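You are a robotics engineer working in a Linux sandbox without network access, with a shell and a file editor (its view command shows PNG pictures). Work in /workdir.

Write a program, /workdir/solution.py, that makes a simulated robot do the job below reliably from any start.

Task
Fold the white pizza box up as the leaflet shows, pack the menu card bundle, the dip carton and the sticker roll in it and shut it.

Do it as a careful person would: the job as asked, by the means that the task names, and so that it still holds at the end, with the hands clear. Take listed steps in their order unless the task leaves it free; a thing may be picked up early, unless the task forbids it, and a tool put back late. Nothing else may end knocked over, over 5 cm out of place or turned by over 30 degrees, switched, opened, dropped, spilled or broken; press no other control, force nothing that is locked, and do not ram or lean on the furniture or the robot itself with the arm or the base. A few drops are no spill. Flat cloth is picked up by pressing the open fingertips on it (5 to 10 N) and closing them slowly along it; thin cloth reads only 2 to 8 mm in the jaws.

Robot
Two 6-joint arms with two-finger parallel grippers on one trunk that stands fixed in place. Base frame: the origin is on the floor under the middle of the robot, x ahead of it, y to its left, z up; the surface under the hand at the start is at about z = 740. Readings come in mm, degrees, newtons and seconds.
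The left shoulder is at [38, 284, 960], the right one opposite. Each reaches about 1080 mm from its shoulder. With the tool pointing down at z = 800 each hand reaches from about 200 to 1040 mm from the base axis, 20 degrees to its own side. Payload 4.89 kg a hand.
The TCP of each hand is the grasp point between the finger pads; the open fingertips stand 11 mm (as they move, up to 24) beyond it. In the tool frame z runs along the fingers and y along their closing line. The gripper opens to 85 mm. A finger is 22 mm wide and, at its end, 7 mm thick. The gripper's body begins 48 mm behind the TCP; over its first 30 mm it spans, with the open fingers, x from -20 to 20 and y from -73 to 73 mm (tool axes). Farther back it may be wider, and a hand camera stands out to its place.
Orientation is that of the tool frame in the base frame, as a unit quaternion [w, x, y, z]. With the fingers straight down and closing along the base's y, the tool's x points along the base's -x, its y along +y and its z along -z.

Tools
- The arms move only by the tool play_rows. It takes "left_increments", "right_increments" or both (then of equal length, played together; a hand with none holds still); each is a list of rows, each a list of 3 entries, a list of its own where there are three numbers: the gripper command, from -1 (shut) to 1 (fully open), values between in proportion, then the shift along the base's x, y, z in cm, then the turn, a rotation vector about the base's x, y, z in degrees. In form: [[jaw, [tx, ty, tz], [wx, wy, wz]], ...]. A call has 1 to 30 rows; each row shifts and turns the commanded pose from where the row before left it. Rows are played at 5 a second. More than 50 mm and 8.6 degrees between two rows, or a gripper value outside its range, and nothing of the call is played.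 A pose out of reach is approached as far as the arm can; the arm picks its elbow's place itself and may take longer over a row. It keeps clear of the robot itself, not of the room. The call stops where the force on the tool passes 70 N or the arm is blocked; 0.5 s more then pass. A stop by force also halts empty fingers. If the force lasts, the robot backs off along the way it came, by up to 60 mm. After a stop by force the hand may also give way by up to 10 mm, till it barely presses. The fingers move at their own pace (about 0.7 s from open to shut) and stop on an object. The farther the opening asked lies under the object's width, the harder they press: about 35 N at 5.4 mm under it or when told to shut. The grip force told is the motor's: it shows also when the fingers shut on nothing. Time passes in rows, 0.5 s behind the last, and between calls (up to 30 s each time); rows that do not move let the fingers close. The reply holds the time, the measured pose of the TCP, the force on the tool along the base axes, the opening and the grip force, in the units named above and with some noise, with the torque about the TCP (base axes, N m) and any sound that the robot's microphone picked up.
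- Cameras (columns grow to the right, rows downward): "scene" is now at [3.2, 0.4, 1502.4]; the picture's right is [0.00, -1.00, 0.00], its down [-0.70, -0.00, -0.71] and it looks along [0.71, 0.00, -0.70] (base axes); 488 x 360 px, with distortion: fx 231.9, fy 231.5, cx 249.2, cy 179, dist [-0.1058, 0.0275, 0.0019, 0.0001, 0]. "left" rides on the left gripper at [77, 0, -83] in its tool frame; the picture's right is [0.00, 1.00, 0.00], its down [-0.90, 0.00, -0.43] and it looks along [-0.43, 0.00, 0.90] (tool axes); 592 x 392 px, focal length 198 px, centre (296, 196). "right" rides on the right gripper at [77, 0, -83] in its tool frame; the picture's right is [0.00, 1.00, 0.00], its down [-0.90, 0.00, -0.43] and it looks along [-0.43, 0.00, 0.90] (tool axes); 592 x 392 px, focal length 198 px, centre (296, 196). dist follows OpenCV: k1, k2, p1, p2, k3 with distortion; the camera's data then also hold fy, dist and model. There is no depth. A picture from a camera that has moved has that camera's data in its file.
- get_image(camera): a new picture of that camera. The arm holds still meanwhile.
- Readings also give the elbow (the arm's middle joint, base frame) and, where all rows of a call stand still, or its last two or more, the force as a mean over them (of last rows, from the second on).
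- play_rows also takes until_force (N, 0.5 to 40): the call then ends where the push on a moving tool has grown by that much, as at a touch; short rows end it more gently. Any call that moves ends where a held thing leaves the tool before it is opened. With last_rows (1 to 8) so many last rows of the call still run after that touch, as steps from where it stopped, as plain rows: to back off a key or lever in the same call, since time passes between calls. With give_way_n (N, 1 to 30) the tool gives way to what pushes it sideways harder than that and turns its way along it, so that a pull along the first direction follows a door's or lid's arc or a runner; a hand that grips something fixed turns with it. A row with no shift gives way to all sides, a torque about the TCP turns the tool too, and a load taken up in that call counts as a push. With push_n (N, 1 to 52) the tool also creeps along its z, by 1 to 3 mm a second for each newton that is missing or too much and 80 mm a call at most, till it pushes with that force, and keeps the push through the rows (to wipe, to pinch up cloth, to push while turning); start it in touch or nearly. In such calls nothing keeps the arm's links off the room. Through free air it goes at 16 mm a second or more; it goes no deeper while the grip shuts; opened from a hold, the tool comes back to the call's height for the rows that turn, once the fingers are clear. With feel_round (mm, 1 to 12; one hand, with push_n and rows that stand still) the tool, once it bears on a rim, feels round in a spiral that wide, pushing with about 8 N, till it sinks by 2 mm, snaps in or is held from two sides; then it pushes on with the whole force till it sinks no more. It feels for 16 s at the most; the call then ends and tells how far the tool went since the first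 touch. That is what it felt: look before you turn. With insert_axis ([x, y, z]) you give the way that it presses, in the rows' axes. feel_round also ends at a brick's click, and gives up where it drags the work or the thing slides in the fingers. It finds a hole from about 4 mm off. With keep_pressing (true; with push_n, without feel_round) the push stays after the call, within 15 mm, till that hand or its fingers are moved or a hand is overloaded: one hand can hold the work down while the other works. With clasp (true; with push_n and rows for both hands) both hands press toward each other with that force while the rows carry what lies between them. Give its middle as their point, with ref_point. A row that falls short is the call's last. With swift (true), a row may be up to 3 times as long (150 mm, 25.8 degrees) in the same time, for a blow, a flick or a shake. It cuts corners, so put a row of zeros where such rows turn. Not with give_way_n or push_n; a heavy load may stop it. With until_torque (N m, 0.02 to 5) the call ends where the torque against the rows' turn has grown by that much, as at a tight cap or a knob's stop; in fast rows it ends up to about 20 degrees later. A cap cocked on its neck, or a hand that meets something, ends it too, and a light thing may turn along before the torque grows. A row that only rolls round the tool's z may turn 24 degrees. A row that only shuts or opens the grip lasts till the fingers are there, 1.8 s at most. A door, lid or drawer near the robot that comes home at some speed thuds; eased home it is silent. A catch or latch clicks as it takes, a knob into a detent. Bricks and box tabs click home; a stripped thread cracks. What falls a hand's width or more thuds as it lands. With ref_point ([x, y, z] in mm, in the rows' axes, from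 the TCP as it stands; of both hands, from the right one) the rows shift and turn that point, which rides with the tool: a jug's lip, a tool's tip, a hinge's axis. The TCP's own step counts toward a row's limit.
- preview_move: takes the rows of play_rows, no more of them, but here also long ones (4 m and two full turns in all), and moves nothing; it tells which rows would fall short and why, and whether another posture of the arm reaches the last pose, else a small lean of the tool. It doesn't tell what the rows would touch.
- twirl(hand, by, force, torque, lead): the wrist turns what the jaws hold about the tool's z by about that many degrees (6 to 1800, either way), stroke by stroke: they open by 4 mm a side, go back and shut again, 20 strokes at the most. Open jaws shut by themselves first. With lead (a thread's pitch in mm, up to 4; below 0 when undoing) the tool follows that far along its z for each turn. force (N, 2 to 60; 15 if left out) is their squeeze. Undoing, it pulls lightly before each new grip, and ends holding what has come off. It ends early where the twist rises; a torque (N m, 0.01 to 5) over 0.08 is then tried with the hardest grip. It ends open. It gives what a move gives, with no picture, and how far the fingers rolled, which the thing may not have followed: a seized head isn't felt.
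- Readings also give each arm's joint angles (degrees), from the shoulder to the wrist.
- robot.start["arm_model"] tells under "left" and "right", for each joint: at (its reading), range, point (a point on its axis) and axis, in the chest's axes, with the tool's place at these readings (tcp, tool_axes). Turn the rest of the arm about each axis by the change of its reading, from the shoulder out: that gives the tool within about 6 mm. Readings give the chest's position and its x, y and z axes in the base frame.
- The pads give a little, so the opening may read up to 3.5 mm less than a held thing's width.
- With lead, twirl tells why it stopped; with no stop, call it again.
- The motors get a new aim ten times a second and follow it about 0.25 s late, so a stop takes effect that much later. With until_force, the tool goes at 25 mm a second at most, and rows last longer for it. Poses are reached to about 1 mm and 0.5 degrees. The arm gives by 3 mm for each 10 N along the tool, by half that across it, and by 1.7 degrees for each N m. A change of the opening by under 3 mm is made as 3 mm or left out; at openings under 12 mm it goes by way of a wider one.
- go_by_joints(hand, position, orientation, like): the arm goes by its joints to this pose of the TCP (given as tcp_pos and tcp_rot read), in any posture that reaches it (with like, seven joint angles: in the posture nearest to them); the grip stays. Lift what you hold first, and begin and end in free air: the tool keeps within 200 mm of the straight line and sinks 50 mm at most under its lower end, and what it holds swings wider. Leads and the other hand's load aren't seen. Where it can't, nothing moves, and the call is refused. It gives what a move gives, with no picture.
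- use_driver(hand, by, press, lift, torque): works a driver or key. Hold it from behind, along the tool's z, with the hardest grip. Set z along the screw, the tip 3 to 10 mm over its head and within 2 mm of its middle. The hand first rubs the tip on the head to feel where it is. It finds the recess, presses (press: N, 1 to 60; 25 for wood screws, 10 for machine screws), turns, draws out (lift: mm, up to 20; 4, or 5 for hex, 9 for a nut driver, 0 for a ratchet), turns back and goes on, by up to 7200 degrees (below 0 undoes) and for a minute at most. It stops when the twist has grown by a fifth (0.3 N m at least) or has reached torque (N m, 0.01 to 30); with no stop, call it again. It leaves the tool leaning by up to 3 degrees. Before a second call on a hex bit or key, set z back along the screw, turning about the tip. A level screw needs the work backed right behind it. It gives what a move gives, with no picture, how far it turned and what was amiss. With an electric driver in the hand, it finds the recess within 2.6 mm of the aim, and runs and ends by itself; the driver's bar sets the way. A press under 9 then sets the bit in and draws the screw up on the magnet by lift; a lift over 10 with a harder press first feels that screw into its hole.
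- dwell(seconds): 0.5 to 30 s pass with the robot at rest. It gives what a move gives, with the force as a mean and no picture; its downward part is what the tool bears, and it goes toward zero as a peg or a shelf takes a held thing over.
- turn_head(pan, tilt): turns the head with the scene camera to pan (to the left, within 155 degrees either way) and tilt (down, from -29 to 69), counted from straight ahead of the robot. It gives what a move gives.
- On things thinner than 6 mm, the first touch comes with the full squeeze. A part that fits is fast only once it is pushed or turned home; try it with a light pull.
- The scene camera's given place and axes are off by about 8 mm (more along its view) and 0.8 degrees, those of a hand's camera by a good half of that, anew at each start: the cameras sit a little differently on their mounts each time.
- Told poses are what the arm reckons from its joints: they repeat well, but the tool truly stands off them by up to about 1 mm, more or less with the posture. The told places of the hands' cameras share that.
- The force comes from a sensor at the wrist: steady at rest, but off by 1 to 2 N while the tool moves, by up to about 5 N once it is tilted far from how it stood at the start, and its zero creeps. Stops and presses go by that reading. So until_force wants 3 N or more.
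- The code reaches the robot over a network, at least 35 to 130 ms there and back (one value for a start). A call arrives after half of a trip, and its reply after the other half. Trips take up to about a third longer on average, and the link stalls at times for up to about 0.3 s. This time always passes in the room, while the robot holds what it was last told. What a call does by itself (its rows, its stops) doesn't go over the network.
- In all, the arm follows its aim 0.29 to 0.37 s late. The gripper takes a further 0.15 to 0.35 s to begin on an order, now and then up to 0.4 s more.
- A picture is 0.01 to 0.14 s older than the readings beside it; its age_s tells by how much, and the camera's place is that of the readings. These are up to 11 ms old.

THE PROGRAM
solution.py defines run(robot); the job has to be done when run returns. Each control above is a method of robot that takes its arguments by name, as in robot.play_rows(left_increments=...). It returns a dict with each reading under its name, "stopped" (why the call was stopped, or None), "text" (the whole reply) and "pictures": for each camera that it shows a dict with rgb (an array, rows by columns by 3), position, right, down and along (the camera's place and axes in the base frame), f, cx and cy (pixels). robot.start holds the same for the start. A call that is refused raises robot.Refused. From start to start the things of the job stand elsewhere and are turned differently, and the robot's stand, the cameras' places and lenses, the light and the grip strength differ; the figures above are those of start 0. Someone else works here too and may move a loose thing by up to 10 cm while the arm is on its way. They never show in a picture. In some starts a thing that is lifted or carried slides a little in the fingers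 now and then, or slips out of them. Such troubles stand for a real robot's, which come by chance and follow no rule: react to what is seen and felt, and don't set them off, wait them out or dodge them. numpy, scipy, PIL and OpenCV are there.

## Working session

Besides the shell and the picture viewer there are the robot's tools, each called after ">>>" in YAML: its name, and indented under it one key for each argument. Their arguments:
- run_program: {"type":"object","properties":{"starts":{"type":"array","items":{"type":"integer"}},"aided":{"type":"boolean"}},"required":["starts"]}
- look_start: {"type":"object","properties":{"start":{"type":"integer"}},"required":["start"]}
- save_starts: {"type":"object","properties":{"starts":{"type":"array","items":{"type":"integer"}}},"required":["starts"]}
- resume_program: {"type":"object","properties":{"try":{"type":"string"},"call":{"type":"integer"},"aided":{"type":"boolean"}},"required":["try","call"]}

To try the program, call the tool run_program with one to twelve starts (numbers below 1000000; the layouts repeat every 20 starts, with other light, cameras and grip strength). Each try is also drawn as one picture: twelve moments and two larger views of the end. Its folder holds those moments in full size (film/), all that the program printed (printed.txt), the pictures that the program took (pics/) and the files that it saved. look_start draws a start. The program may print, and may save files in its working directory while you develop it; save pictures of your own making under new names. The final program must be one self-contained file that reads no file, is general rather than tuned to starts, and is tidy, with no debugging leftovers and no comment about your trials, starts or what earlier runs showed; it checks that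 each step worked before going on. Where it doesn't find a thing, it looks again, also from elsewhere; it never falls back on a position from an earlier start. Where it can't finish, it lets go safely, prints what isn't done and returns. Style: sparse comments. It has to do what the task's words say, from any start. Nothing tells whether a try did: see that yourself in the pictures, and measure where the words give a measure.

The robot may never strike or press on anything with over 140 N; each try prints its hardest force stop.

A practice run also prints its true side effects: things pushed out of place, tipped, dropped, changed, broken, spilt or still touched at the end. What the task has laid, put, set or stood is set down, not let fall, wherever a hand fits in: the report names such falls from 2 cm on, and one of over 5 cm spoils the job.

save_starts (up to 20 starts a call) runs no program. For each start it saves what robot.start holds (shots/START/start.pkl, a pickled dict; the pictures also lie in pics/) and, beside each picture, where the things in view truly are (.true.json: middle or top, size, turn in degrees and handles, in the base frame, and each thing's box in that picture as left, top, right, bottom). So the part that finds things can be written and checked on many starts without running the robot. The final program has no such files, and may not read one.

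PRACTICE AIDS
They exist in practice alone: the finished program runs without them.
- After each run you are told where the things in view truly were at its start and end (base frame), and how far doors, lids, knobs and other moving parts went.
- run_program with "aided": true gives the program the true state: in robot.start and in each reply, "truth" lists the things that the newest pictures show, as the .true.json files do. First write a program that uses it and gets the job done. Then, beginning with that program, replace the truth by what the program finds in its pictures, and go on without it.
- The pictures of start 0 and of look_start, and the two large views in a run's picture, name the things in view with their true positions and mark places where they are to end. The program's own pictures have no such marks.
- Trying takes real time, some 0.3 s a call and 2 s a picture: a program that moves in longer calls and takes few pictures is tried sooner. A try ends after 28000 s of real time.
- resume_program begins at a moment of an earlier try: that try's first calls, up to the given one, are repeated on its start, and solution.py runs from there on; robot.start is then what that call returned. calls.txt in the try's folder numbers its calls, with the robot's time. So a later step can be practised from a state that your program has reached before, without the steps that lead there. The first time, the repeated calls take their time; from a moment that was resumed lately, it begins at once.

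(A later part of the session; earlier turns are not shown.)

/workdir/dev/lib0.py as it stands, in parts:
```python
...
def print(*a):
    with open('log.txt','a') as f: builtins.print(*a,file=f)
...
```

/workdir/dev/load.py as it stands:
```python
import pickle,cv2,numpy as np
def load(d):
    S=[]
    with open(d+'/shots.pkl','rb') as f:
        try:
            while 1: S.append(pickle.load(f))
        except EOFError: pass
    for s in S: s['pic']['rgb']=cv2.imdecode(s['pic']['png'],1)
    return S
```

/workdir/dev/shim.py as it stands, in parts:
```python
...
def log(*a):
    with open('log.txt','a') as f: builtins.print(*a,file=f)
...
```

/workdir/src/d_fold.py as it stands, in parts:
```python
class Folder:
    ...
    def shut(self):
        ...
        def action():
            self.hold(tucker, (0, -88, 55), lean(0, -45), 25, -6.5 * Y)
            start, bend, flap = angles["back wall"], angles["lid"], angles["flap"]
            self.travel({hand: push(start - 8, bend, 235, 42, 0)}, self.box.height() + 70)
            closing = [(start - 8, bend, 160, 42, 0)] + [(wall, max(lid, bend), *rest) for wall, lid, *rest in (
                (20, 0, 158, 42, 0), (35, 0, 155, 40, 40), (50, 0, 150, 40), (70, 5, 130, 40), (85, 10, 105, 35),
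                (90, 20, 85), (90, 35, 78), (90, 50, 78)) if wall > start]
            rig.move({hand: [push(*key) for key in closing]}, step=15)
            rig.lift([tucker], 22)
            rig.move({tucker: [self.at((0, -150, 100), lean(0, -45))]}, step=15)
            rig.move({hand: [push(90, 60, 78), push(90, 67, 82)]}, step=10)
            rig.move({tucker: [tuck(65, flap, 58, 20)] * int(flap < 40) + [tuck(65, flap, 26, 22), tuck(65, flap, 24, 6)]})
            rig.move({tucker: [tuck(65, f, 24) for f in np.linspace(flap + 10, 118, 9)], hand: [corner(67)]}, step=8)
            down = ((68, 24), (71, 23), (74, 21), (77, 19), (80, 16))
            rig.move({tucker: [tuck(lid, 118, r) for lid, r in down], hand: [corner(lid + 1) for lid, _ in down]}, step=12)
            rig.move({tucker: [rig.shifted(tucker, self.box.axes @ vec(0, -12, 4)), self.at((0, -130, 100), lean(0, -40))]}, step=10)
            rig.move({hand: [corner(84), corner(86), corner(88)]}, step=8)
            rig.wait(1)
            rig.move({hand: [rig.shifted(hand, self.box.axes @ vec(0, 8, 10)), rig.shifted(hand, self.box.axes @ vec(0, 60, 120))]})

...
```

```bash
cd /workdir; dev/res.py 051_start6 586 'trace(LID,box); globals().update(TRIES=1); F.shut()'; grep -n get_image runs/051_start6/calls.txt | tail -6; grep -n get_image runs/051_start4/calls.txt | tail -6
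```

```text
1224 solution.py
['320 586.1 s get_image', '321 586.2 s get_image']
317:317 585.6 s get_image
318:318 585.8 s get_image
319:319 585.9 s get_image
320:320 586.1 s get_image
321:321 586.2 s get_image
327:327 594.9 s get_image
341:341 628.5 s get_image
342:342 628.8 s get_image
343:343 628.9 s get_image
344:344 629.3 s get_image
345:345 629.5 s get_image
351:351 638.2 s get_image
```

>>> resume_program:
  try: "051_start6"
  call: 321
  aided: true

```text
start 6: the program ran to its end; ended at 627 s after 27 calls; force stops 0; side effects: none; picture: runs/052_start6/film.png
truly, at the start (base frame, mm): white pizza box middle [673.0, -14.0, 741.0], turned -161.0 degrees; menu card bundle middle [745.0, 375.0, 749.0], turned 165.0 degrees; white pizza box inside top [673.0, -16.0, 743.0], turned -161.0 degrees; dip carton middle [649.0, -398.0, 752.0], turned 41.0 degrees; sticker roll middle [528.0, -243.0, 751.0], turned 63.0 degrees; white pizza box inner wall middle [616.0, 154.0, 741.0], turned to -0.0 degrees (shut 90.0, open 0.0); white pizza box wall top middle [625.0, 126.0, 741.0], turned to -0.0 degrees (shut 90.0, open 0.0); white pizza box right front ear middle [528.0, 61.0, 741.0], turned to -0.0 degrees (shut 90.0, open 0.0); white pizza box front wall middle [635.0, 98.0, 741.0], turned to -0.0 degrees (shut 90.0, open 0.0); white pizza box right lid wing middle [650.0, -270.0, 741.0], turned to 0.0 degrees (shut 90.0, open 0.0); white pizza box right back ear middle [603.0, -162.0, 741.0], turned to 0.0 degrees (shut 90.0, open 0.0); white pizza box left front ear middle [742.0, 133.0, 741.0], turned to -0.0 degrees (shut 90.0, open 0.0); white pizza box right side middle [565.0, -50.0, 741.0], turned to 0.0 degrees (shut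 90.0, open 0.0); white pizza box lid middle [747.0, -234.0, 741.0], turned to 0.0 degrees (shut 90.0, open 0.0); white pizza box lid flap middle [781.0, -336.0, 741.0], turned to 0.0 degrees (shut 90.0, open 0.0); white pizza box back wall middle [710.0, -126.0, 741.0], turned to -0.0 degrees (shut 90.0, open 0.0)
truly, at the end (base frame, mm): white pizza box lid middle [664.0, 104.0, 797.0], turned to 90.5 degrees (shut 90.0, open 0.0); white pizza box wall top middle [664.0, 200.0, 794.0], turned to 91.4 degrees (shut 90.0, open 0.0); white pizza box lid flap middle [664.0, 192.0, 778.0], turned to 88.9 degrees (shut 90.0, open 0.0); white pizza box left side middle [751.0, 111.0, 768.0], turned to 89.5 degrees (shut 90.0, open 0.0); white pizza box inner wall middle [664.0, 196.0, 768.0], turned to 87.8 degrees (shut 90.0, open 0.0); white pizza box front wall middle [664.0, 203.0, 768.0], turned to 89.5 degrees (shut 90.0, open 0.0); white pizza box right lid wing middle [585.0, 109.0, 777.0], turned to 99.5 degrees (shut 90.0, open 0.0); white pizza box right side middle [577.0, 112.0, 768.0], turned to 89.5 degrees (shut 90.0, open 0.0); white pizza box back wall middle [664.0, 19.0, 768.0], turned to 87.5 degrees (shut 90.0, open 0.0); leaflet middle [979.0, 81.0, 873.0], turned -88.0 degrees
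truly, parts that move: white pizza box inner wall turns from 90 (shut) to 0 (open) degrees: -0 at the start, -0 to 124 on the way, 87.8 at the end; white pizza box wall top turns from 90 (shut) to 0 (open) degrees: -0 at the start, -0.3 to 92.6 on the way, 91.4 at the end; white pizza box right front ear turns from 90 (shut) to 0 (open) degrees: -0 at the start, -43.9 to 157.3 on the way, 89.6 at the end; white pizza box front wall turns from 90 (shut) to 0 (open) degrees: -0 at the start, -0.6 to 90.5 on the way, 89.5 at the end; white pizza box right lid wing turns from 90 (shut) to 0 (open) degrees: 0 at the start, 0 to 169.5 on the way, 99.5 at the end; white pizza box right back ear turns from 90 (shut) to 0 (open) degrees: 0 at the start, -43.9 to 155.4 on the way, 89.4 at the end; white pizza box left front ear turns from 90 (shut) to 0 (open) degrees: -0 at the start, -34.7 to 149.1 on the way, 89.6 at the end; white pizza box right side turns from 90 (shut) to 0 (open) degrees: 0 at the start, 0 to 150.7 on the way, 89.5 at the end
```

```bash
cd /workdir && dev/last | tail -32
```

```text
== /workdir/runs/052_start6
look#0 t586 q0.94 [664. 109. 180.] [-0.3 -0.5 0. ]
t588 r [ 34 240 190] F[-1 1 0] w0 bw=18 lid=-3 flap=54 box [0 0] -0
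t590 l [ 0 -84 79] F[2 1 0] w0 bw=18 lid=-3 flap=54 box [0 0] 0
t592 l [ 0 -83 59] F[2 2 1] w0 bw=18 lid=-3 flap=54 box [0 0] 0
t594 l [ 0 -84 57] F[-1 3 23] w0 bw=18 lid=-3 flap=54 box [0 0] 0
t595 r [ 34 240 191] F[0 1 0] w0 bw=18 lid=-3 flap=54 box [0 0] 0
t597 r [ -2 382 73] F[-2 2 1] w0 bw=18 lid=-3 flap=54 box [0 0] 0
t599 r [ -2 382 36] F[-2 2 1] w0 bw=18 lid=-3 flap=54 box [0 0] 0
t607 r [-2 75 82] F[-1 3 2] w85 bw=90 lid=47 flap=55 box [1 0] 0
t608 l [ -1 -84 68] F[2 1 0] w0 bw=90 lid=47 flap=55 box [ 1 -1] 0
t610 l [ -1 -150 100] F[2 2 0] w0 bw=90 lid=47 flap=55 box [ 1 -1] 0
t612 r [-2 59 64] F[0 2 2] w85 bw=90 lid=63 flap=55 box [ 0 -5] -0
t613 l [ -1 -95 116] F[1 0 0] w0 bw=90 lid=63 flap=59 box [ 0 -5] -0
t616 l [ 0 -73 97] F[ 2 -4 2] w0 r [-2 54 66] F[-2 6 0] w85 bw=88 lid=68 flap=109 box [ 0 -1] -0
t617 l [ 0 -82 61] F[ 2 -2 -1] w0 r [-1 54 49] F[0 7 8] w86 bw=87 lid=81 flap=100 box [ 0 -1] -0
t620 l [ -1 -129 101] F[ 1 1 -1] w0 bw=87 lid=83 flap=92 box [ 0 -3] 0
t621 r [-2 53 35] F[-1 1 3] w85 bw=88 lid=90 flap=89 box [ 0 -3] 0
t624 r [ -2 112 154] F[-1 1 0] w85 bw=88 lid=90 flap=89 box [ 0 -3] 0
t626 l [ 34 -29 250] F[1 0 0] w0 r [ 33 240 250] F[0 0 0] w0 bw=88 lid=90 flap=89 box [-1 -3] -0
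look#3 t626 q0.93 [663. 112. 180.] [-0.5 -0.1 0.2] bw87(88) lid89(90) flap70(89)
```

View /workdir/runs/052_start6/film.png

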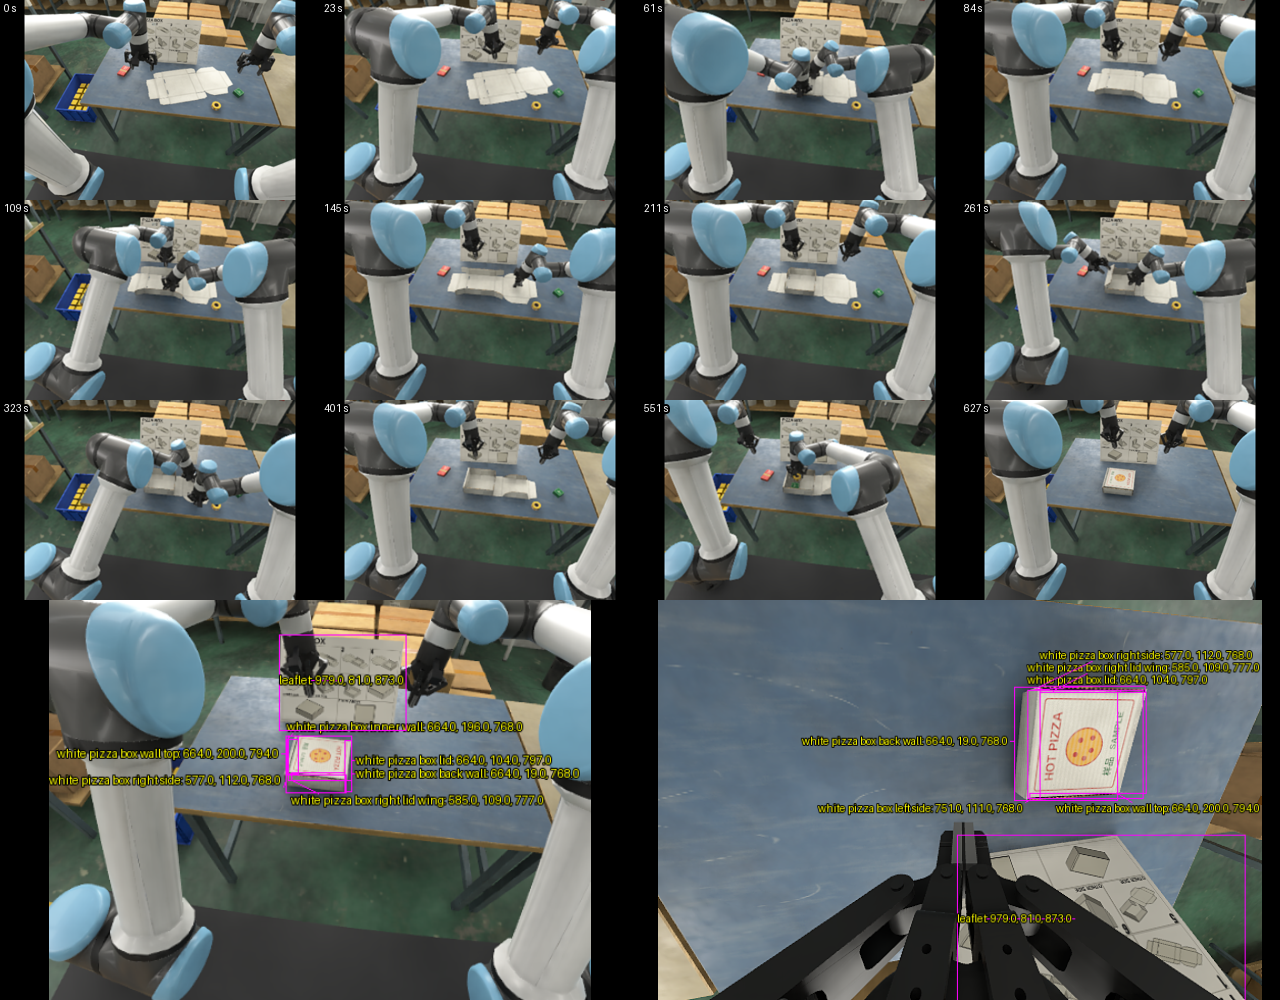

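```bash
cd /workdir; sed -i 's/\[corner(84), corner(86), corner(88)\]/[corner(84), corner(87), corner(89)]/' src/d_fold.py && dev/build - && cat > dev/sum <<'E'
#!/bin/bash
# dev/sum n: short digest of the newest n runs
for d in $(ls -d /workdir/runs/* | tail -${1:-1}); do echo "== $(basename $d) $(tail -1 $d/printed.txt | cut -c1-100)"
python - $d <<'P'
import sys,re
L=[re.sub(' +',' ',l.rstrip()) for l in open(sys.argv[1]+'/log.txt')]
out=[]
for l in L:
    if l.startswith('look'):
        m=re.match(r'look#(\d+) t(\d+) q([\d.]+) \[(.*?)\] ?(\[.*?\])?(.*)',l); q=float(m[3]); rest=m[6].strip()
        err=max([abs(float(x)) for x in (m[5] or '[0]')[1:-1].split()])
        if q<0.8 or err>2: out.append(f'!#{m[1]} t{m[2]} q{q} {m[5]} {rest}')
        elif rest: out.append(f't{m[2]} '+re.sub(r'(wt|iw)-?\d+(\(-?\d+\))? ','',rest))
    elif l.startswith(' find'):
        w=l.split()
        if float(w[3])<1.3: out.append(l[:40])
    elif l.startswith('blank'): out.append(re.sub(r'(room \[.*?\] \d+).*',r'\1',l))
    elif l.startswith(' grip') or 'held thing left' in l and l.startswith('STOP'): pass
    elif 'click' in l: out.append('click'*l.count('click'))
    else: out.append('\n   '+l[:150]+'\n  ')
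print('  ',' | '.join(out))
P
done
E
chmod +x dev/sum
```

```text
1210 solution.py
```

>>> run_program:
  starts: [0,1,2,3,5,7]
  aided: true

```text
start 0: the program ran to its end; ended at 641 s after 349 calls; force stops 0; side effects: none; picture: runs/053_start0/film.png
truly, at the start (base frame, mm): white pizza box middle [698.0, -120.0, 741.0], turned -13.0 degrees; menu card bundle middle [751.0, 433.0, 749.0], turned -164.0 degrees; white pizza box inside top [699.0, -118.0, 743.0], turned -13.0 degrees; dip carton middle [906.0, -384.0, 752.0], turned -28.0 degrees; sticker roll middle [688.0, -443.0, 751.0], turned 106.0 degrees; white pizza box left lid wing middle [651.0, 132.0, 741.0], turned to 0.0 degrees (shut 90.0, open 0.0); white pizza box lid flap middle [775.0, 211.0, 741.0], turned to 0.0 degrees (shut 90.0, open 0.0); white pizza box lid middle [751.0, 106.0, 741.0], turned to 0.0 degrees (shut 90.0, open 0.0); white pizza box left back ear middle [615.0, 20.0, 741.0], turned to 0.0 degrees (shut 90.0, open 0.0); white pizza box back wall middle [725.0, -4.0, 741.0], turned to -0.0 degrees (shut 90.0, open 0.0); white pizza box right lid wing middle [851.0, 86.0, 741.0], turned to 0.0 degrees (shut 90.0, open 0.0); white pizza box inner wall middle [658.0, -293.0, 741.0], turned to -0.0 degrees (shut 90.0, open 0.0); white pizza box wall top middle [665.0, -264.0, 741.0], turned to -0.0 degrees (shut 90.0, open 0.0); white pizza box front wall middle [672.0, -235.0, 741.0], turned to -0.0 degrees (shut 90.0, open 0.0); white pizza box right front ear middle [782.0, -260.0, 741.0], turned to -0.0 degrees (shut 90.0, open 0.0); white pizza box right back ear middle [835.0, -31.0, 741.0], turned to 0.0 degrees (shut 90.0, open 0.0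)
truly, at the end (base frame, mm): white pizza box lid middle [692.0, -65.0, 797.0], turned to 90.7 degrees (shut 90.0, open 0.0); white pizza box wall top middle [693.0, -161.0, 795.0], turned to 89.1 degrees (shut 90.0, open 0.0); white pizza box lid flap middle [693.0, -153.0, 778.0], turned to 88.7 degrees (shut 90.0, open 0.0); white pizza box right side middle [779.0, -71.0, 768.0], turned to 89.2 degrees (shut 90.0, open 0.0); white pizza box inner wall middle [693.0, -157.0, 768.0], turned to 90.1 degrees (shut 90.0, open 0.0); white pizza box front wall middle [693.0, -164.0, 768.0], turned to 89.5 degrees (shut 90.0, open 0.0); white pizza box left lid wing middle [614.0, -70.0, 777.0], turned to 99.9 degrees (shut 90.0, open 0.0); white pizza box back wall middle [691.0, 20.0, 768.0], turned to 87.5 degrees (shut 90.0, open 0.0); white pizza box left side middle [605.0, -73.0, 768.0], turned to 89.2 degrees (shut 90.0, open 0.0); leaflet middle [1057.0, -12.0, 873.0], turned -82.0 degrees
truly, parts that move: white pizza box left lid wing turns from 90 (shut) to 0 (open) degrees: 0 at the start, 0 to 170.1 on the way, 99.9 at the end; white pizza box lid flap turns from 90 (shut) to 0 (open) degrees: 0 at the start, 0 to 109.7 on the way, 88.7 at the end; white pizza box lid turns from 90 (shut) to 0 (open) degrees: 0 at the start, -2.5 to 90.7 on the way, 90.7 at the end; white pizza box left back ear turns from 90 (shut) to 0 (open) degrees: 0 at the start, -51 to 156.2 on the way, 89.4 at the end; white pizza box back wall turns from 90 (shut) to 0 (open) degrees: -0 at the start, -0.9 to 90.5 on the way, 87.5 at the end; white pizza box right lid wing turns from 90 (shut) to 0 (open) degrees: 0 at the start, 0 to 170.5 on the way, 100.2 at the end; white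 pizza box inner wall turns from 90 (shut) to 0 (open) degrees: -0 at the start, -0 to 124 on the way, 90.1 at the end; white pizza box wall top turns from 90 (shut) to 0 (open) degrees: -0 at the start, -0 to 90.5 on the way, 89.1 at the end
The box is folded, packed and shut.

start 1: the program ran to its end; ended at 666 s after 380 calls; force stops 0; side effects: none; picture: runs/053_start1/film.png
truly, at the start (base frame, mm): white pizza box middle [662.0, -16.0, 741.0], turned -21.0 degrees; menu card bundle middle [778.0, 455.0, 749.0], turned 146.0 degrees; white pizza box inside top [663.0, -14.0, 743.0], turned -21.0 degrees; dip carton middle [669.0, -277.0, 752.0], turned 20.0 degrees; sticker roll middle [807.0, -380.0, 751.0], turned 124.0 degrees; white pizza box inner wall middle [600.0, -182.0, 741.0], turned to -0.0 degrees (shut 90.0, open 0.0); white pizza box left lid wing middle [648.0, 240.0, 741.0], turned to 0.0 degrees (shut 90.0, open 0.0); white pizza box wall top middle [610.0, -155.0, 741.0], turned to -0.0 degrees (shut 90.0, open 0.0); white pizza box left back ear middle [598.0, 134.0, 741.0], turned to 0.0 degrees (shut 90.0, open 0.0); white pizza box lid middle [743.0, 201.0, 741.0], turned to 0.0 degrees (shut 90.0, open 0.0); white pizza box left front ear middle [515.0, -86.0, 741.0], turned to -0.0 degrees (shut 90.0, open 0.0); white pizza box front wall middle [620.0, -127.0, 741.0], turned to -0.0 degrees (shut 90.0, open 0.0); white pizza box back wall middle [704.0, 95.0, 741.0], turned to -0.0 degrees (shut 90.0, open 0.0); white pizza box lid flap middle [782.0, 302.0, 741.0], turned to 0.0 degrees (shut 90.0, open 0.0); white pizza box left side middle [556.0, 24.0, 741.0], turned to -0.0 degrees (shut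 90.0, open 0.0); white pizza box right lid wing middle [841.0, 168.0, 741.0], turned to 0.0 degrees (shut 90.0, open 0.0)
truly, at the end (base frame, mm): white pizza box lid middle [618.0, 7.0, 795.0], turned to 91.8 degrees (shut 90.0, open 0.0); white pizza box wall top middle [614.0, -89.0, 795.0], turned to 89.5 degrees (shut 90.0, open 0.0); white pizza box lid flap middle [614.0, -80.0, 774.0], turned to 87.9 degrees (shut 90.0, open 0.0); white pizza box right side middle [704.0, -4.0, 768.0], turned to 89.2 degrees (shut 90.0, open 0.0); white pizza box inner wall middle [614.0, -85.0, 768.0], turned to 89.7 degrees (shut 90.0, open 0.0); white pizza box front wall middle [614.0, -92.0, 768.0], turned to 89.5 degrees (shut 90.0, open 0.0); white pizza box left lid wing middle [539.0, 6.0, 775.0], turned to 99.4 degrees (shut 90.0, open 0.0); white pizza box left side middle [531.0, 3.0, 768.0], turned to 89.2 degrees (shut 90.0, open 0.0); white pizza box back wall middle [621.0, 92.0, 768.0], turned to 87.6 degrees (shut 90.0, open 0.0); leaflet middle [985.0, -5.0, 873.0], turned -105.0 degrees
truly, parts that move: white pizza box inner wall turns from 90 (shut) to 0 (open) degrees: -0 at the start, -0 to 123.6 on the way, 89.7 at the end; white pizza box left lid wing turns from 90 (shut) to 0 (open) degrees: 0 at the start, 0 to 169.5 on the way, 99.4 at the end; white pizza box wall top turns from 90 (shut) to 0 (open) degrees: -0 at the start, -0.2 to 91 on the way, 89.5 at the end; white pizza box left back ear turns from 90 (shut) to 0 (open) degrees: 0 at the start, -44.4 to 154 on the way, 89.4 at the end; white pizza box lid turns from 90 (shut) to 0 (open) degrees: 0 at the start, -2.3 to 91.8 on the way, 91.8 at the end; white pizza box left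 front ear turns from 90 (shut) to 0 (open) degrees: -0 at the start, -44.5 to 154.3 on the way, 89.6 at the end; white pizza box front wall turns from 90 (shut) to 0 (open) degrees: -0 at the start, -0 to 90.5 on the way, 89.5 at the end; white pizza box back wall turns from 90 (shut) to 0 (open) degrees: -0 at the start, -0.3 to 90.5 on the way, 87.6 at the end
The box is folded, packed and shut.

start 2: the program ran to its end; ended at 604 s after 331 calls; force stops 0; side effects: none; picture: runs/053_start2/film.png
truly, at the start (base frame, mm): white pizza box middle [749.0, -28.0, 741.0], turned -4.0 degrees; menu card bundle middle [824.0, 450.0, 749.0], turned 126.0 degrees; white pizza box inside top [750.0, -26.0, 743.0], turned -4.0 degrees; dip carton middle [813.0, -311.0, 752.0], turned -75.0 degrees; sticker roll middle [660.0, -333.0, 751.0], turned -5.0 degrees; white pizza box left lid wing middle [664.0, 214.0, 741.0], turned to 0.0 degrees (shut 90.0, open 0.0); white pizza box left back ear middle [645.0, 98.0, 741.0], turned to 0.0 degrees (shut 90.0, open 0.0); white pizza box left front ear middle [628.0, -137.0, 741.0], turned to -0.0 degrees (shut 90.0, open 0.0); white pizza box lid middle [767.0, 203.0, 741.0], turned to 0.0 degrees (shut 90.0, open 0.0); white pizza box inner wall middle [736.0, -205.0, 741.0], turned to -0.0 degrees (shut 90.0, open 0.0); white pizza box back wall middle [758.0, 90.0, 741.0], turned to -0.0 degrees (shut 90.0, open 0.0); white pizza box wall top middle [738.0, -176.0, 741.0], turned to -0.0 degrees (shut 90.0, open 0.0); white pizza box left side middle [637.0, -20.0, 741.0], turned to 0.0 degrees (shut 90.0, open 0.0); white pizza box front wall middle [741.0, -146.0, 741.0], turned to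 -0.0 degrees (shut 90.0, open 0.0); white pizza box lid flap middle [775.0, 311.0, 741.0], turned to 0.0 degrees (shut 90.0, open 0.0); white pizza box right lid wing middle [869.0, 198.0, 741.0], turned to 0.0 degrees (shut 90.0, open 0.0)
truly, at the end (base frame, mm): white pizza box lid middle [703.0, -56.0, 797.0], turned to 90.8 degrees (shut 90.0, open 0.0); white pizza box wall top middle [704.0, -152.0, 795.0], turned to 88.5 degrees (shut 90.0, open 0.0); white pizza box lid flap middle [704.0, -143.0, 778.0], turned to 88.7 degrees (shut 90.0, open 0.0); white pizza box right side middle [790.0, -63.0, 768.0], turned to 89.2 degrees (shut 90.0, open 0.0); white pizza box inner wall middle [704.0, -148.0, 769.0], turned to 90.7 degrees (shut 90.0, open 0.0); white pizza box front wall middle [704.0, -155.0, 768.0], turned to 89.5 degrees (shut 90.0, open 0.0); white pizza box left lid wing middle [625.0, -61.0, 777.0], turned to 99.6 degrees (shut 90.0, open 0.0); white pizza box left side middle [617.0, -64.0, 768.0], turned to 89.2 degrees (shut 90.0, open 0.0); white pizza box back wall middle [703.0, 29.0, 768.0], turned to 87.5 degrees (shut 90.0, open 0.0); leaflet middle [1095.0, 12.0, 873.0], turned -103.0 degrees
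truly, parts that move: white pizza box left lid wing turns from 90 (shut) to 0 (open) degrees: 0 at the start, 0 to 169.7 on the way, 99.6 at the end; white pizza box left back ear turns from 90 (shut) to 0 (open) degrees: 0 at the start, -36.8 to 154.4 on the way, 89.4 at the end; white pizza box left front ear turns from 90 (shut) to 0 (open) degrees: -0 at the start, -36.9 to 154.9 on the way, 89.6 at the end; white pizza box lid turns from 90 (shut) to 0 (open) degrees: 0 at the start, -2.9 to 90.8 on the way, 90.8 at the end; white pizza box inner wall turns from 90 (shut) to 0 (open) degrees: -0 at the start, -0 to 123.4 on the way, 90.7 at the end; white pizza box back wall turns from 90 (shut) to 0 (open) degrees: -0 at the start, -0.3 to 90.5 on the way, 87.5 at the end; white pizza box wall top turns from 90 (shut) to 0 (open) degrees: -0 at the start, -0.3 to 89.5 on the way, 88.5 at the end; white pizza box left side turns from 90 (shut) to 0 (open) degrees: 0 at the start, 0 to 149 on the way, 89.2 at the end
The box is folded, packed and shut.

start 3: the program ran to its end; ended at 412 s after 238 calls; force stops 0; side effects: none; picture: runs/053_start3/film.png
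truly, at the start (base frame, mm): white pizza box middle [557.0, 7.0, 741.0], turned 0.0 degrees; menu card bundle middle [640.0, 438.0, 749.0], turned -67.0 degrees; white pizza box inside top [557.0, 8.0, 743.0], turned 0.0 degrees; dip carton middle [514.0, -328.0, 752.0], turned -14.0 degrees; sticker roll middle [740.0, -170.0, 751.0], turned 114.0 degrees; white pizza box inner wall middle [557.0, -171.0, 741.0], turned to -0.0 degrees (shut 90.0, open 0.0); white pizza box wall top middle [557.0, -141.0, 741.0], turned to -0.0 degrees (shut 90.0, open 0.0); white pizza box front wall middle [557.0, -112.0, 741.0], turned to -0.0 degrees (shut 90.0, open 0.0); white pizza box left front ear middle [444.0, -110.0, 741.0], turned to -0.0 degrees (shut 90.0, open 0.0); white pizza box right front ear middle [670.0, -111.0, 741.0], turned to -0.0 degrees (shut 90.0, open 0.0); white pizza box right lid wing middle [661.0, 241.0, 741.0], turned to 0.0 degrees (shut 90.0, open 0.0); white pizza box lid middle [558.0, 238.0, 741.0], turned to 0.0 degrees (shut 90.0, open 0.0); white pizza box lid flap middle [559.0, 346.0, 741.0], turned to 0.0 degrees (shut 90.0, open 0.0); white pizza box right back ear middle [671.0, 124.0, 741.0], turned to 0.0 degrees (shut 90.0, open 0.0); leaflet middle [879.0, 122.0, 873.0], turned -92.0 degrees; white pizza box back wall middle [558.0, 125.0, 741.0], turned to -0.0 degrees (shut 90.0, open 0.0)
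truly, at the end (base frame, mm): white pizza box middle [535.0, -31.0, 742.0], turned 1.0 degrees; menu card bundle middle [640.0, 438.0, 749.0], turned -67.0 degrees; white pizza box inside top [535.0, -30.0, 743.0], turned 1.0 degrees; dip carton middle [514.0, -328.0, 752.0], turned -14.0 degrees; sticker roll middle [740.0, -170.0, 751.0], turned 114.0 degrees; white pizza box wall top middle [537.0, -120.0, 794.0], turned to 92.0 degrees (shut 90.0, open 0.0); white pizza box right side middle [621.0, -29.0, 768.0], turned to 89.6 degrees (shut 90.0, open 0.0); white pizza box right front ear middle [594.0, -118.0, 768.0], turned to 89.6 degrees (shut 90.0, open 0.0); white pizza box inner wall middle [537.0, -116.0, 768.0], turned to 87.2 degrees (shut 90.0, open 0.0); white pizza box front wall middle [537.0, -123.0, 768.0], turned to 89.5 degrees (shut 90.0, open 0.0); white pizza box left front ear middle [479.0, -121.0, 768.0], turned to 89.6 degrees (shut 90.0, open 0.0); white pizza box lid middle [529.0, 200.0, 741.0], turned to 0.0 degrees (shut 90.0, open 0.0); white pizza box right back ear middle [590.0, 62.0, 768.0], turned to 82.7 degrees (shut 90.0, open 0.0); white pizza box right lid wing middle [632.0, 206.0, 742.0], turned to 0.3 degrees (shut 90.0, open 0.0); white pizza box left side middle [448.0, -33.0, 768.0], turned to 89.6 degrees (shut 90.0, open 0.0); white pizza box lid flap middle [527.0, 308.0, 742.0], turned to 0.1 degrees (shut 90.0, open 0.0)
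truly, parts that move: white pizza box inner wall turns from 90 (shut) to 0 (open) degrees: -0 at the start, -0 to 123.2 on the way, 87.2 at the end; white pizza box wall top turns from 90 (shut) to 0 (open) degrees: -0 at the start, -0 to 93.2 on the way, 92 at the end; white pizza box front wall turns from 90 (shut) to 0 (open) degrees: -0 at the start, -0.1 to 90.6 on the way, 89.5 at the end; white pizza box left front ear turns from 90 (shut) to 0 (open) degrees: -0 at the start, -50.7 to 160.1 on the way, 89.6 at the end; white pizza box right front ear turns from 90 (shut) to 0 (open) degrees: -0 at the start, -48.9 to 144.3 on the way, 89.6 at the end; white pizza box right lid wing turns from 90 (shut) to 0 (open) degrees: 0 at the start, 0 to 0.3 on the way, 0.3 at the end; white pizza box lid turns from 90 (shut) to 0 (open) degrees: 0 at the start, -0.1 to 0.1 on the way, 0 at the end; white pizza box lid flap turns from 90 (shut) to 0 (open) degrees: 0 at the start, 0 to 0.1 on the way, 0.1 at the end
Not done: the near wing is not folded.

start 5: the program ran to its end; ended at 628 s after 357 calls; force stops 0; side effects: none; picture: runs/053_start5/film.png
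truly, at the start (base frame, mm): white pizza box middle [638.0, 94.0, 741.0], turned -161.0 degrees; menu card bundle middle [711.0, 379.0, 749.0], turned 111.0 degrees; white pizza box inside top [638.0, 92.0, 743.0], turned -161.0 degrees; dip carton middle [633.0, -351.0, 752.0], turned -51.0 degrees; sticker roll middle [832.0, -350.0, 751.0], turned 135.0 degrees; white pizza box inner wall middle [580.0, 262.0, 741.0], turned to -0.0 degrees (shut 90.0, open 0.0); white pizza box right front ear middle [493.0, 168.0, 741.0], turned to -0.0 degrees (shut 90.0, open 0.0); white pizza box wall top middle [590.0, 234.0, 741.0], turned to -0.0 degrees (shut 90.0, open 0.0); white pizza box front wall middle [600.0, 206.0, 741.0], turned to -0.0 degrees (shut 90.0, open 0.0); white pizza box right lid wing middle [617.0, -162.0, 741.0], turned to 0.0 degrees (shut 90.0, open 0.0); white pizza box lid flap middle [748.0, -228.0, 741.0], turned to 0.0 degrees (shut 90.0, open 0.0); white pizza box right side middle [531.0, 57.0, 741.0], turned to 0.0 degrees (shut 90.0, open 0.0); white pizza box lid middle [713.0, -125.0, 741.0], turned to 0.0 degrees (shut 90.0, open 0.0); white pizza box left front ear middle [707.0, 242.0, 741.0], turned to -0.0 degrees (shut 90.0, open 0.0); white pizza box right back ear middle [569.0, -54.0, 741.0], turned to 0.0 degrees (shut 90.0, open 0.0); white pizza box left side middle [745.0, 130.0, 741.0], turned to 0.0 degrees (shut 90.0, open 0.0)
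truly, at the end (base frame, mm): white pizza box lid middle [617.0, 87.0, 797.0], turned to 90.9 degrees (shut 90.0, open 0.0); white pizza box wall top middle [618.0, 183.0, 795.0], turned to 90.1 degrees (shut 90.0, open 0.0); white pizza box lid flap middle [618.0, 175.0, 777.0], turned to 88.6 degrees (shut 90.0, open 0.0); white pizza box left side middle [704.0, 93.0, 768.0], turned to 89.2 degrees (shut 90.0, open 0.0); white pizza box inner wall middle [618.0, 179.0, 768.0], turned to 89.1 degrees (shut 90.0, open 0.0); white pizza box front wall middle [618.0, 187.0, 768.0], turned to 89.5 degrees (shut 90.0, open 0.0); white pizza box right lid wing middle [538.0, 93.0, 776.0], turned to 99.7 degrees (shut 90.0, open 0.0); white pizza box right side middle [530.0, 96.0, 768.0], turned to 89.3 degrees (shut 90.0, open 0.0); white pizza box back wall middle [616.0, 2.0, 768.0], turned to 87.6 degrees (shut 90.0, open 0.0); leaflet middle [1023.0, -104.0, 873.0], turned -85.0 degrees
truly, parts that move: white pizza box inner wall turns from 90 (shut) to 0 (open) degrees: -0 at the start, -0 to 123.8 on the way, 89.1 at the end; white pizza box right front ear turns from 90 (shut) to 0 (open) degrees: -0 at the start, -44.2 to 166.3 on the way, 89.6 at the end; white pizza box wall top turns from 90 (shut) to 0 (open) degrees: -0 at the start, -0 to 91.4 on the way, 90.1 at the end; white pizza box front wall turns from 90 (shut) to 0 (open) degrees: -0 at the start, -0 to 90.8 on the way, 89.5 at the end; white pizza box right lid wing turns from 90 (shut) to 0 (open) degrees: 0 at the start, 0 to 169.8 on the way, 99.7 at the end; white pizza box lid flap turns from 90 (shut) to 0 (open) degrees: 0 at the start, 0 to 108.4 on the way, 88.6 at the end; white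 pizza box right side turns from 90 (shut) to 0 (open) degrees: 0 at the start, 0 to 150.8 on the way, 89.3 at the end; white pizza box lid turns from 90 (shut) to 0 (open) degrees: 0 at the start, -2.6 to 90.9 on the way, 90.9 at the end
The box is folded, packed and shut.

start 7: the program ran to its end; ended at 586 s after 331 calls; force stops 0; side effects: none; picture: runs/053_start7/film.png
truly, at the start (base frame, mm): white pizza box middle [731.0, -64.0, 741.0], turned -11.0 degrees; menu card bundle middle [671.0, 412.0, 749.0], turned -67.0 degrees; white pizza box inside top [732.0, -62.0, 743.0], turned -11.0 degrees; dip carton middle [558.0, -317.0, 752.0], turned -60.0 degrees; sticker roll middle [731.0, -372.0, 751.0], turned -7.0 degrees; white pizza box left back ear middle [644.0, 74.0, 741.0], turned to 0.0 degrees (shut 90.0, open 0.0); white pizza box left lid wing middle [677.0, 187.0, 741.0], turned to 0.0 degrees (shut 90.0, open 0.0); white pizza box left side middle [620.0, -41.0, 741.0], turned to 0.0 degrees (shut 90.0, open 0.0); white pizza box inner wall middle [696.0, -238.0, 741.0], turned to -0.0 degrees (shut 90.0, open 0.0); white pizza box back wall middle [755.0, 52.0, 741.0], turned to -0.0 degrees (shut 90.0, open 0.0); white pizza box lid middle [777.0, 163.0, 741.0], turned to 0.0 degrees (shut 90.0, open 0.0); white pizza box wall top middle [702.0, -209.0, 741.0], turned to -0.0 degrees (shut 90.0, open 0.0); white pizza box front wall middle [708.0, -180.0, 741.0], turned to -0.0 degrees (shut 90.0, open 0.0); white pizza box lid flap middle [799.0, 269.0, 741.0], turned to 0.0 degrees (shut 90.0, open 0.0); white pizza box right front ear middle [819.0, -201.0, 741.0], turned to -0.0 degrees (shut 90.0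, open 0.0); white pizza box left front ear middle [597.0, -156.0, 741.0], turned to -0.0 degrees (shut 90.0, open 0.0)
truly, at the end (base frame, mm): white pizza box lid middle [703.0, -71.0, 794.0], turned to 92.4 degrees (shut 90.0, open 0.0); white pizza box wall top middle [702.0, -167.0, 795.0], turned to 90.1 degrees (shut 90.0, open 0.0); white pizza box lid flap middle [702.0, -158.0, 772.0], turned to 87.3 degrees (shut 90.0, open 0.0); white pizza box right side middle [790.0, -79.0, 768.0], turned to 89.3 degrees (shut 90.0, open 0.0); white pizza box inner wall middle [702.0, -163.0, 768.0], turned to 89.1 degrees (shut 90.0, open 0.0); white pizza box front wall middle [702.0, -170.0, 768.0], turned to 89.5 degrees (shut 90.0, open 0.0); white pizza box left lid wing middle [625.0, -74.0, 774.0], turned to 100.6 degrees (shut 90.0, open 0.0); white pizza box left side middle [616.0, -77.0, 768.0], turned to 89.3 degrees (shut 90.0, open 0.0); white pizza box back wall middle [704.0, 14.0, 768.0], turned to 87.7 degrees (shut 90.0, open 0.0); leaflet middle [1050.0, -65.0, 873.0], turned -101.0 degrees
truly, parts that move: white pizza box left back ear turns from 90 (shut) to 0 (open) degrees: 0 at the start, -41.7 to 155.3 on the way, 89.5 at the end; white pizza box left lid wing turns from 90 (shut) to 0 (open) degrees: 0 at the start, 0 to 171.5 on the way, 100.6 at the end; white pizza box left side turns from 90 (shut) to 0 (open) degrees: 0 at the start, 0 to 150.1 on the way, 89.3 at the end; white pizza box inner wall turns from 90 (shut) to 0 (open) degrees: -0 at the start, -0 to 123.8 on the way, 89.1 at the end; white pizza box back wall turns from 90 (shut) to 0 (open) degrees: -0 at the start, -1.8 to 90.5 on the way, 87.7 at the end;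 white pizza box lid turns from 90 (shut) to 0 (open) degrees: 0 at the start, -2.4 to 92.4 on the way, 92.4 at the end; white pizza box wall top turns from 90 (shut) to 0 (open) degrees: -0 at the start, -0.1 to 91.3 on the way, 90.1 at the end; white pizza box front wall turns from 90 (shut) to 0 (open) degrees: -0 at the start, -0.3 to 90.6 on the way, 89.5 at the end
The box is folded, packed and shut.
```

```bash
cd /workdir && dev/sum 6
```

```text
== 053_start0 The box is folded, packed and shut.
   blank [ 698.8 -119.7 347.3] edge 552.0 target [688.8 -70. 360. ] room [72, 123, 108] 88 | 
   TROUBLE the panel slid off the finger
   | t65 ns-0(1) nfe1(0) nbe1(0) | t112 ns89(89) nfe-25(-25) nbe-25(-25) | t159 fs87(87) ffe-16(-16) fbe-16(-16) | t239 nfe88(88) nbe84(87) ffe87(83) fbe80(84) ns84(84) fs84(84) | clickclick | t331 fw89(90) ns89(89) fs89(89) | t380 nw101(100) | t428 fw101(101) | t478 flap53(56) | t518 bw19(18) lid-3(-2) flap52(54) | t641 bw86(88) lid90(91) flap70(89)
== 053_start1 The box is folded, packed and shut.
   blank [662.5 -16.3 339.5] edge 504.0 target [614. 10. 360.] room [78, 28, 180] 92 | t80 ns87(88) nfe-20(-21) nbe-20(-20) | t126 fs86(87) ffe-15(-16) fbe-15(-16) | t204 nfe88(86) nbe83(86) ffe89(84) fbe82(86) ns84(84) fs84(84) | clickclick | t293 fw89(90) ns89(89) fs89(89) | 
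   TROUBLE the panel slid off the finger
   | t323 nw-1(0) | 
   TROUBLE the panel slid off the finger
   | t353 nw-0(1) | t400 nw100(100) | t448 fw101(101) | t496 flap54(56) | t535 bw20(18) lid-5(-2) flap54(55) | 
   TROUBLE a finger has come down on something
   | t666 bw86(88) lid90(92) flap69(88)
== 053_start2 The box is folded, packed and shut.
   blank [749.3 -27.9 355.7] edge 552.0 target [699.3 -60. 360. ] room [81, 17, 16] 104 | t82 ns87(87) nfe-16(-16) nbe-16(-16) | t128 fs85(86) ffe-12(-12) fbe-13(-12) | t207 nfe86(87) nbe84(87) ffe87(84) fbe83(84) ns83(83) fs82(83) | clickclick | t297 fw89(90) ns88(89) fs89(89) | t346 nw100(100) | t394 fw100(101) | t443 flap52(54) | t483 bw18(18) lid-2(-3) flap50(53) | t603 bw87(88) lid89(91) flap70(89)
== 053_start3 Not done: the near wing is not folded.
   blank [557.7 6.8 -0.2] edge 408.0 target [527.7 -30. -0. ] room [35, 40, 33] 96 | t80 ns88(89) nfe-24(-25) nbe-24(-25) | t126 fs88(88) ffe-22(-23) fbe-22(-23) | t202 nfe93(90) nbe85(88) ffe88(80) fbe77(83) ns82(83) fs86(86) | clickclick | t293 fw89(90) ns89(90) fs89(90) | 
   TROUBLE the panel slid off the finger
   | t323 nw3(1) | 
   TROUBLE the panel slid off the finger
   | t352 nw2(1) | 
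   TROUBLE the panel slid off the finger
   | t382 nw3(1) | 
   TROUBLE the panel slid off the finger
   | t411 nw2(1) | 
   UNFINISHED the near wing is not folded
  
== 053_start5 The box is folded, packed and shut.
   blank [637.8 93.8 198.9] edge 504.0 target [614. 90. 180.] room [17, 16, 95] 120 | t93 ns88(88) nfe-18(-20) nbe-19(-20) | t139 fs88(88) ffe-24(-24) fbe-23(-24) | t216 nfe96(93) nbe86(88) ffe82(82) fbe79(84) ns82(83) fs85(86) | clickclick | t306 fw89(90) ns89(89) fs89(89) | t353 nw117(100) | t400 fw99(100) | t448 flap52(55) | t487 bw20(18) lid-5(-3) flap51(53) | 
   TROUBLE stopped in row 18 (right hand): the held thing left the tool; the commanded pose is now the measured one
   | t628 bw87(88) lid89(91) flap70(89)
== 053_start7 The box is folded, packed and shut.
   blank [731.1 -64.5 348.5] edge 504.0 target [701.1 -70. 360. ] room [33, 39, 48] 83 | t78 ns87(87) nfe-19(-19) nbe-18(-19) | t124 fs86(86) ffe-13(-14) fbe-14(-14) | t202 nfe87(86) nbe83(87) ffe87(83) fbe82(86) ns84(84) fs83(83) | clickclick | t289 fw89(90) ns89(89) fs89(89) | t337 nw101(101) | t383 fw102(101) | t431 flap54(56) | t470 bw18(18) lid-2(-2) flap52(54) | t585 bw87(88) lid90(92) flap70(87)
```

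```bash
cd /workdir; ls runs | tail -3; dev/res.py 053_start3 294 'trace(["near wing","lid"],box); globals().update(TRIES=1); F.wings_and_flap()'
```

```text
053_start3
053_start5
053_start7
1224 solution.py
['165 293.2 s get_image', '166 293.3 s get_image']
```

>>> resume_program:
  try: "053_start3"
  call: 166
  aided: true

```text
start 3: the program ran to its end; ended at 323 s after 22 calls; force stops 0; side effects: none; picture: runs/054_start3/film.png
truly, at the start (base frame, mm): white pizza box middle [557.0, 7.0, 741.0], turned 0.0 degrees; menu card bundle middle [640.0, 438.0, 749.0], turned -67.0 degrees; white pizza box inside top [557.0, 8.0, 743.0], turned 0.0 degrees; dip carton middle [514.0, -328.0, 752.0], turned -14.0 degrees; sticker roll middle [740.0, -170.0, 751.0], turned 114.0 degrees; white pizza box inner wall middle [557.0, -171.0, 741.0], turned to -0.0 degrees (shut 90.0, open 0.0); white pizza box wall top middle [557.0, -141.0, 741.0], turned to -0.0 degrees (shut 90.0, open 0.0); white pizza box front wall middle [557.0, -112.0, 741.0], turned to -0.0 degrees (shut 90.0, open 0.0); white pizza box left front ear middle [444.0, -110.0, 741.0], turned to -0.0 degrees (shut 90.0, open 0.0); white pizza box right front ear middle [670.0, -111.0, 741.0], turned to -0.0 degrees (shut 90.0, open 0.0); white pizza box right lid wing middle [661.0, 241.0, 741.0], turned to 0.0 degrees (shut 90.0, open 0.0); white pizza box lid middle [558.0, 238.0, 741.0], turned to 0.0 degrees (shut 90.0, open 0.0); white pizza box lid flap middle [559.0, 346.0, 741.0], turned to 0.0 degrees (shut 90.0, open 0.0); white pizza box right back ear middle [671.0, 124.0, 741.0], turned to 0.0 degrees (shut 90.0, open 0.0); leaflet middle [879.0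, 122.0, 873.0], turned -92.0 degrees; white pizza box back wall middle [558.0, 125.0, 741.0], turned to -0.0 degrees (shut 90.0, open 0.0)
truly, at the end (base frame, mm): white pizza box middle [535.0, -24.0, 742.0], turned 1.0 degrees; menu card bundle middle [640.0, 438.0, 749.0], turned -67.0 degrees; white pizza box inside top [535.0, -22.0, 743.0], turned 1.0 degrees; dip carton middle [514.0, -328.0, 752.0], turned -14.0 degrees; sticker roll middle [740.0, -170.0, 751.0], turned 114.0 degrees; white pizza box wall top middle [537.0, -112.0, 794.0], turned to 92.0 degrees (shut 90.0, open 0.0); white pizza box right side middle [621.0, -22.0, 768.0], turned to 89.6 degrees (shut 90.0, open 0.0); white pizza box right front ear middle [594.0, -111.0, 768.0], turned to 89.6 degrees (shut 90.0, open 0.0); white pizza box inner wall middle [537.0, -108.0, 768.0], turned to 87.2 degrees (shut 90.0, open 0.0); white pizza box front wall middle [537.0, -116.0, 768.0], turned to 89.5 degrees (shut 90.0, open 0.0); white pizza box left front ear middle [479.0, -114.0, 768.0], turned to 89.6 degrees (shut 90.0, open 0.0); white pizza box lid middle [529.0, 207.0, 741.0], turned to 0.0 degrees (shut 90.0, open 0.0); white pizza box right lid wing middle [632.0, 213.0, 742.0], turned to 0.3 degrees (shut 90.0, open 0.0); white pizza box right back ear middle [590.0, 69.0, 768.0], turned to 82.7 degrees (shut 90.0, open 0.0); white pizza box left side middle [448.0, -26.0, 768.0], turned to 89.6 degrees (shut 90.0, open 0.0); white pizza box lid flap middle [527.0, 316.0, 742.0], turned to 0.1 degrees (shut 90.0, open 0.0)
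truly, parts that move: white pizza box inner wall turns from 90 (shut) to 0 (open) degrees: -0 at the start, -0 to 123.2 on the way, 87.2 at the end; white pizza box wall top turns from 90 (shut) to 0 (open) degrees: -0 at the start, -0 to 93.2 on the way, 92 at the end; white pizza box front wall turns from 90 (shut) to 0 (open) degrees: -0 at the start, -0.1 to 90.6 on the way, 89.5 at the end; white pizza box left front ear turns from 90 (shut) to 0 (open) degrees: -0 at the start, -50.7 to 160.1 on the way, 89.6 at the end; white pizza box right front ear turns from 90 (shut) to 0 (open) degrees: -0 at the start, -48.9 to 144.3 on the way, 89.6 at the end; white pizza box right lid wing turns from 90 (shut) to 0 (open) degrees: 0 at the start, 0 to 0.3 on the way, 0.3 at the end; white pizza box lid turns from 90 (shut) to 0 (open) degrees: 0 at the start, -0.1 to 0.1 on the way, 0 at the end; white pizza box lid flap turns from 90 (shut) to 0 (open) degrees: 0 at the start, 0 to 0.1 on the way, 0.1 at the end
```

```bash
cd /workdir && dev/last | tail -22
```

```text
== /workdir/runs/054_start3
look#0 t293 q0.96 [536. -21. 1.] [ 0.1 0.2 -0.1]
t295 l [ 35 360 190] F[ 0 -1 0] w0 nw=0 lid=0 box [0 0] 0
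t298 r [ 45 220 67] F[1 1 1] w0 nw=0 lid=0 box [0 0] 0
t300 r [ 45 220 23] F[0 1 0] w0 nw=0 lid=0 box [0 0] 0
t302 r [ 45 220 5] F[1 1 2] w0 nw=0 lid=0 box [0 0] 0
t303 r [ 45 220 4] F[-3 0 47] w0 nw=0 lid=0 box [0 0] 0
t305 l [ 35 360 190] F[ 0 -1 -1] w0 nw=0 lid=0 box [0 0] 0
t308 l [-144 225 65] F[ 0 -1 0] w0 nw=0 lid=0 box [ 0 -1] 0
t311 l [-144 226 9] F[ 0 -1 0] w0 nw=0 lid=0 box [ 0 -1] 0
t312 l [-144 225 -8] F[0 0 0] w0 nw=0 lid=0 box [ 0 -1] 0
t314 l [-141 225 -5] F[-40 -3 2] w0 nw=0 lid=0 box [ 0 -1] 0
t314 l [-141 225 -5] F[-41 -3 2] w0 nw=0 lid=0 box [ 0 -1] 0
t317 l [-113 225 29] F[-1 -1 -1] w0 nw=1 lid=0 box [ 1 -1] -0
t318 l [-138 225 25] F[ 0 -1 -1] w0 nw=1 lid=0 box [ 1 -1] -0
TROUBLE the panel slid off the finger
t320 l [-138 225 95] F[-1 -1 -1] w0 r [ 42 217 47] F[0 1 0] w0 nw=1 lid=0 box [-1 -3] -0
t323 l [ 35 240 189] F[-1 -1 -1] w0 r [ 35 -30 190] F[0 1 0] w0 nw=1 lid=0 box [-1 -3] -0
look#3 t322 q0.96 [535. -23. 1.] [ 0.2 0.4 -0. ] nw2(1)
UNFINISHED the near wing is not folded
```

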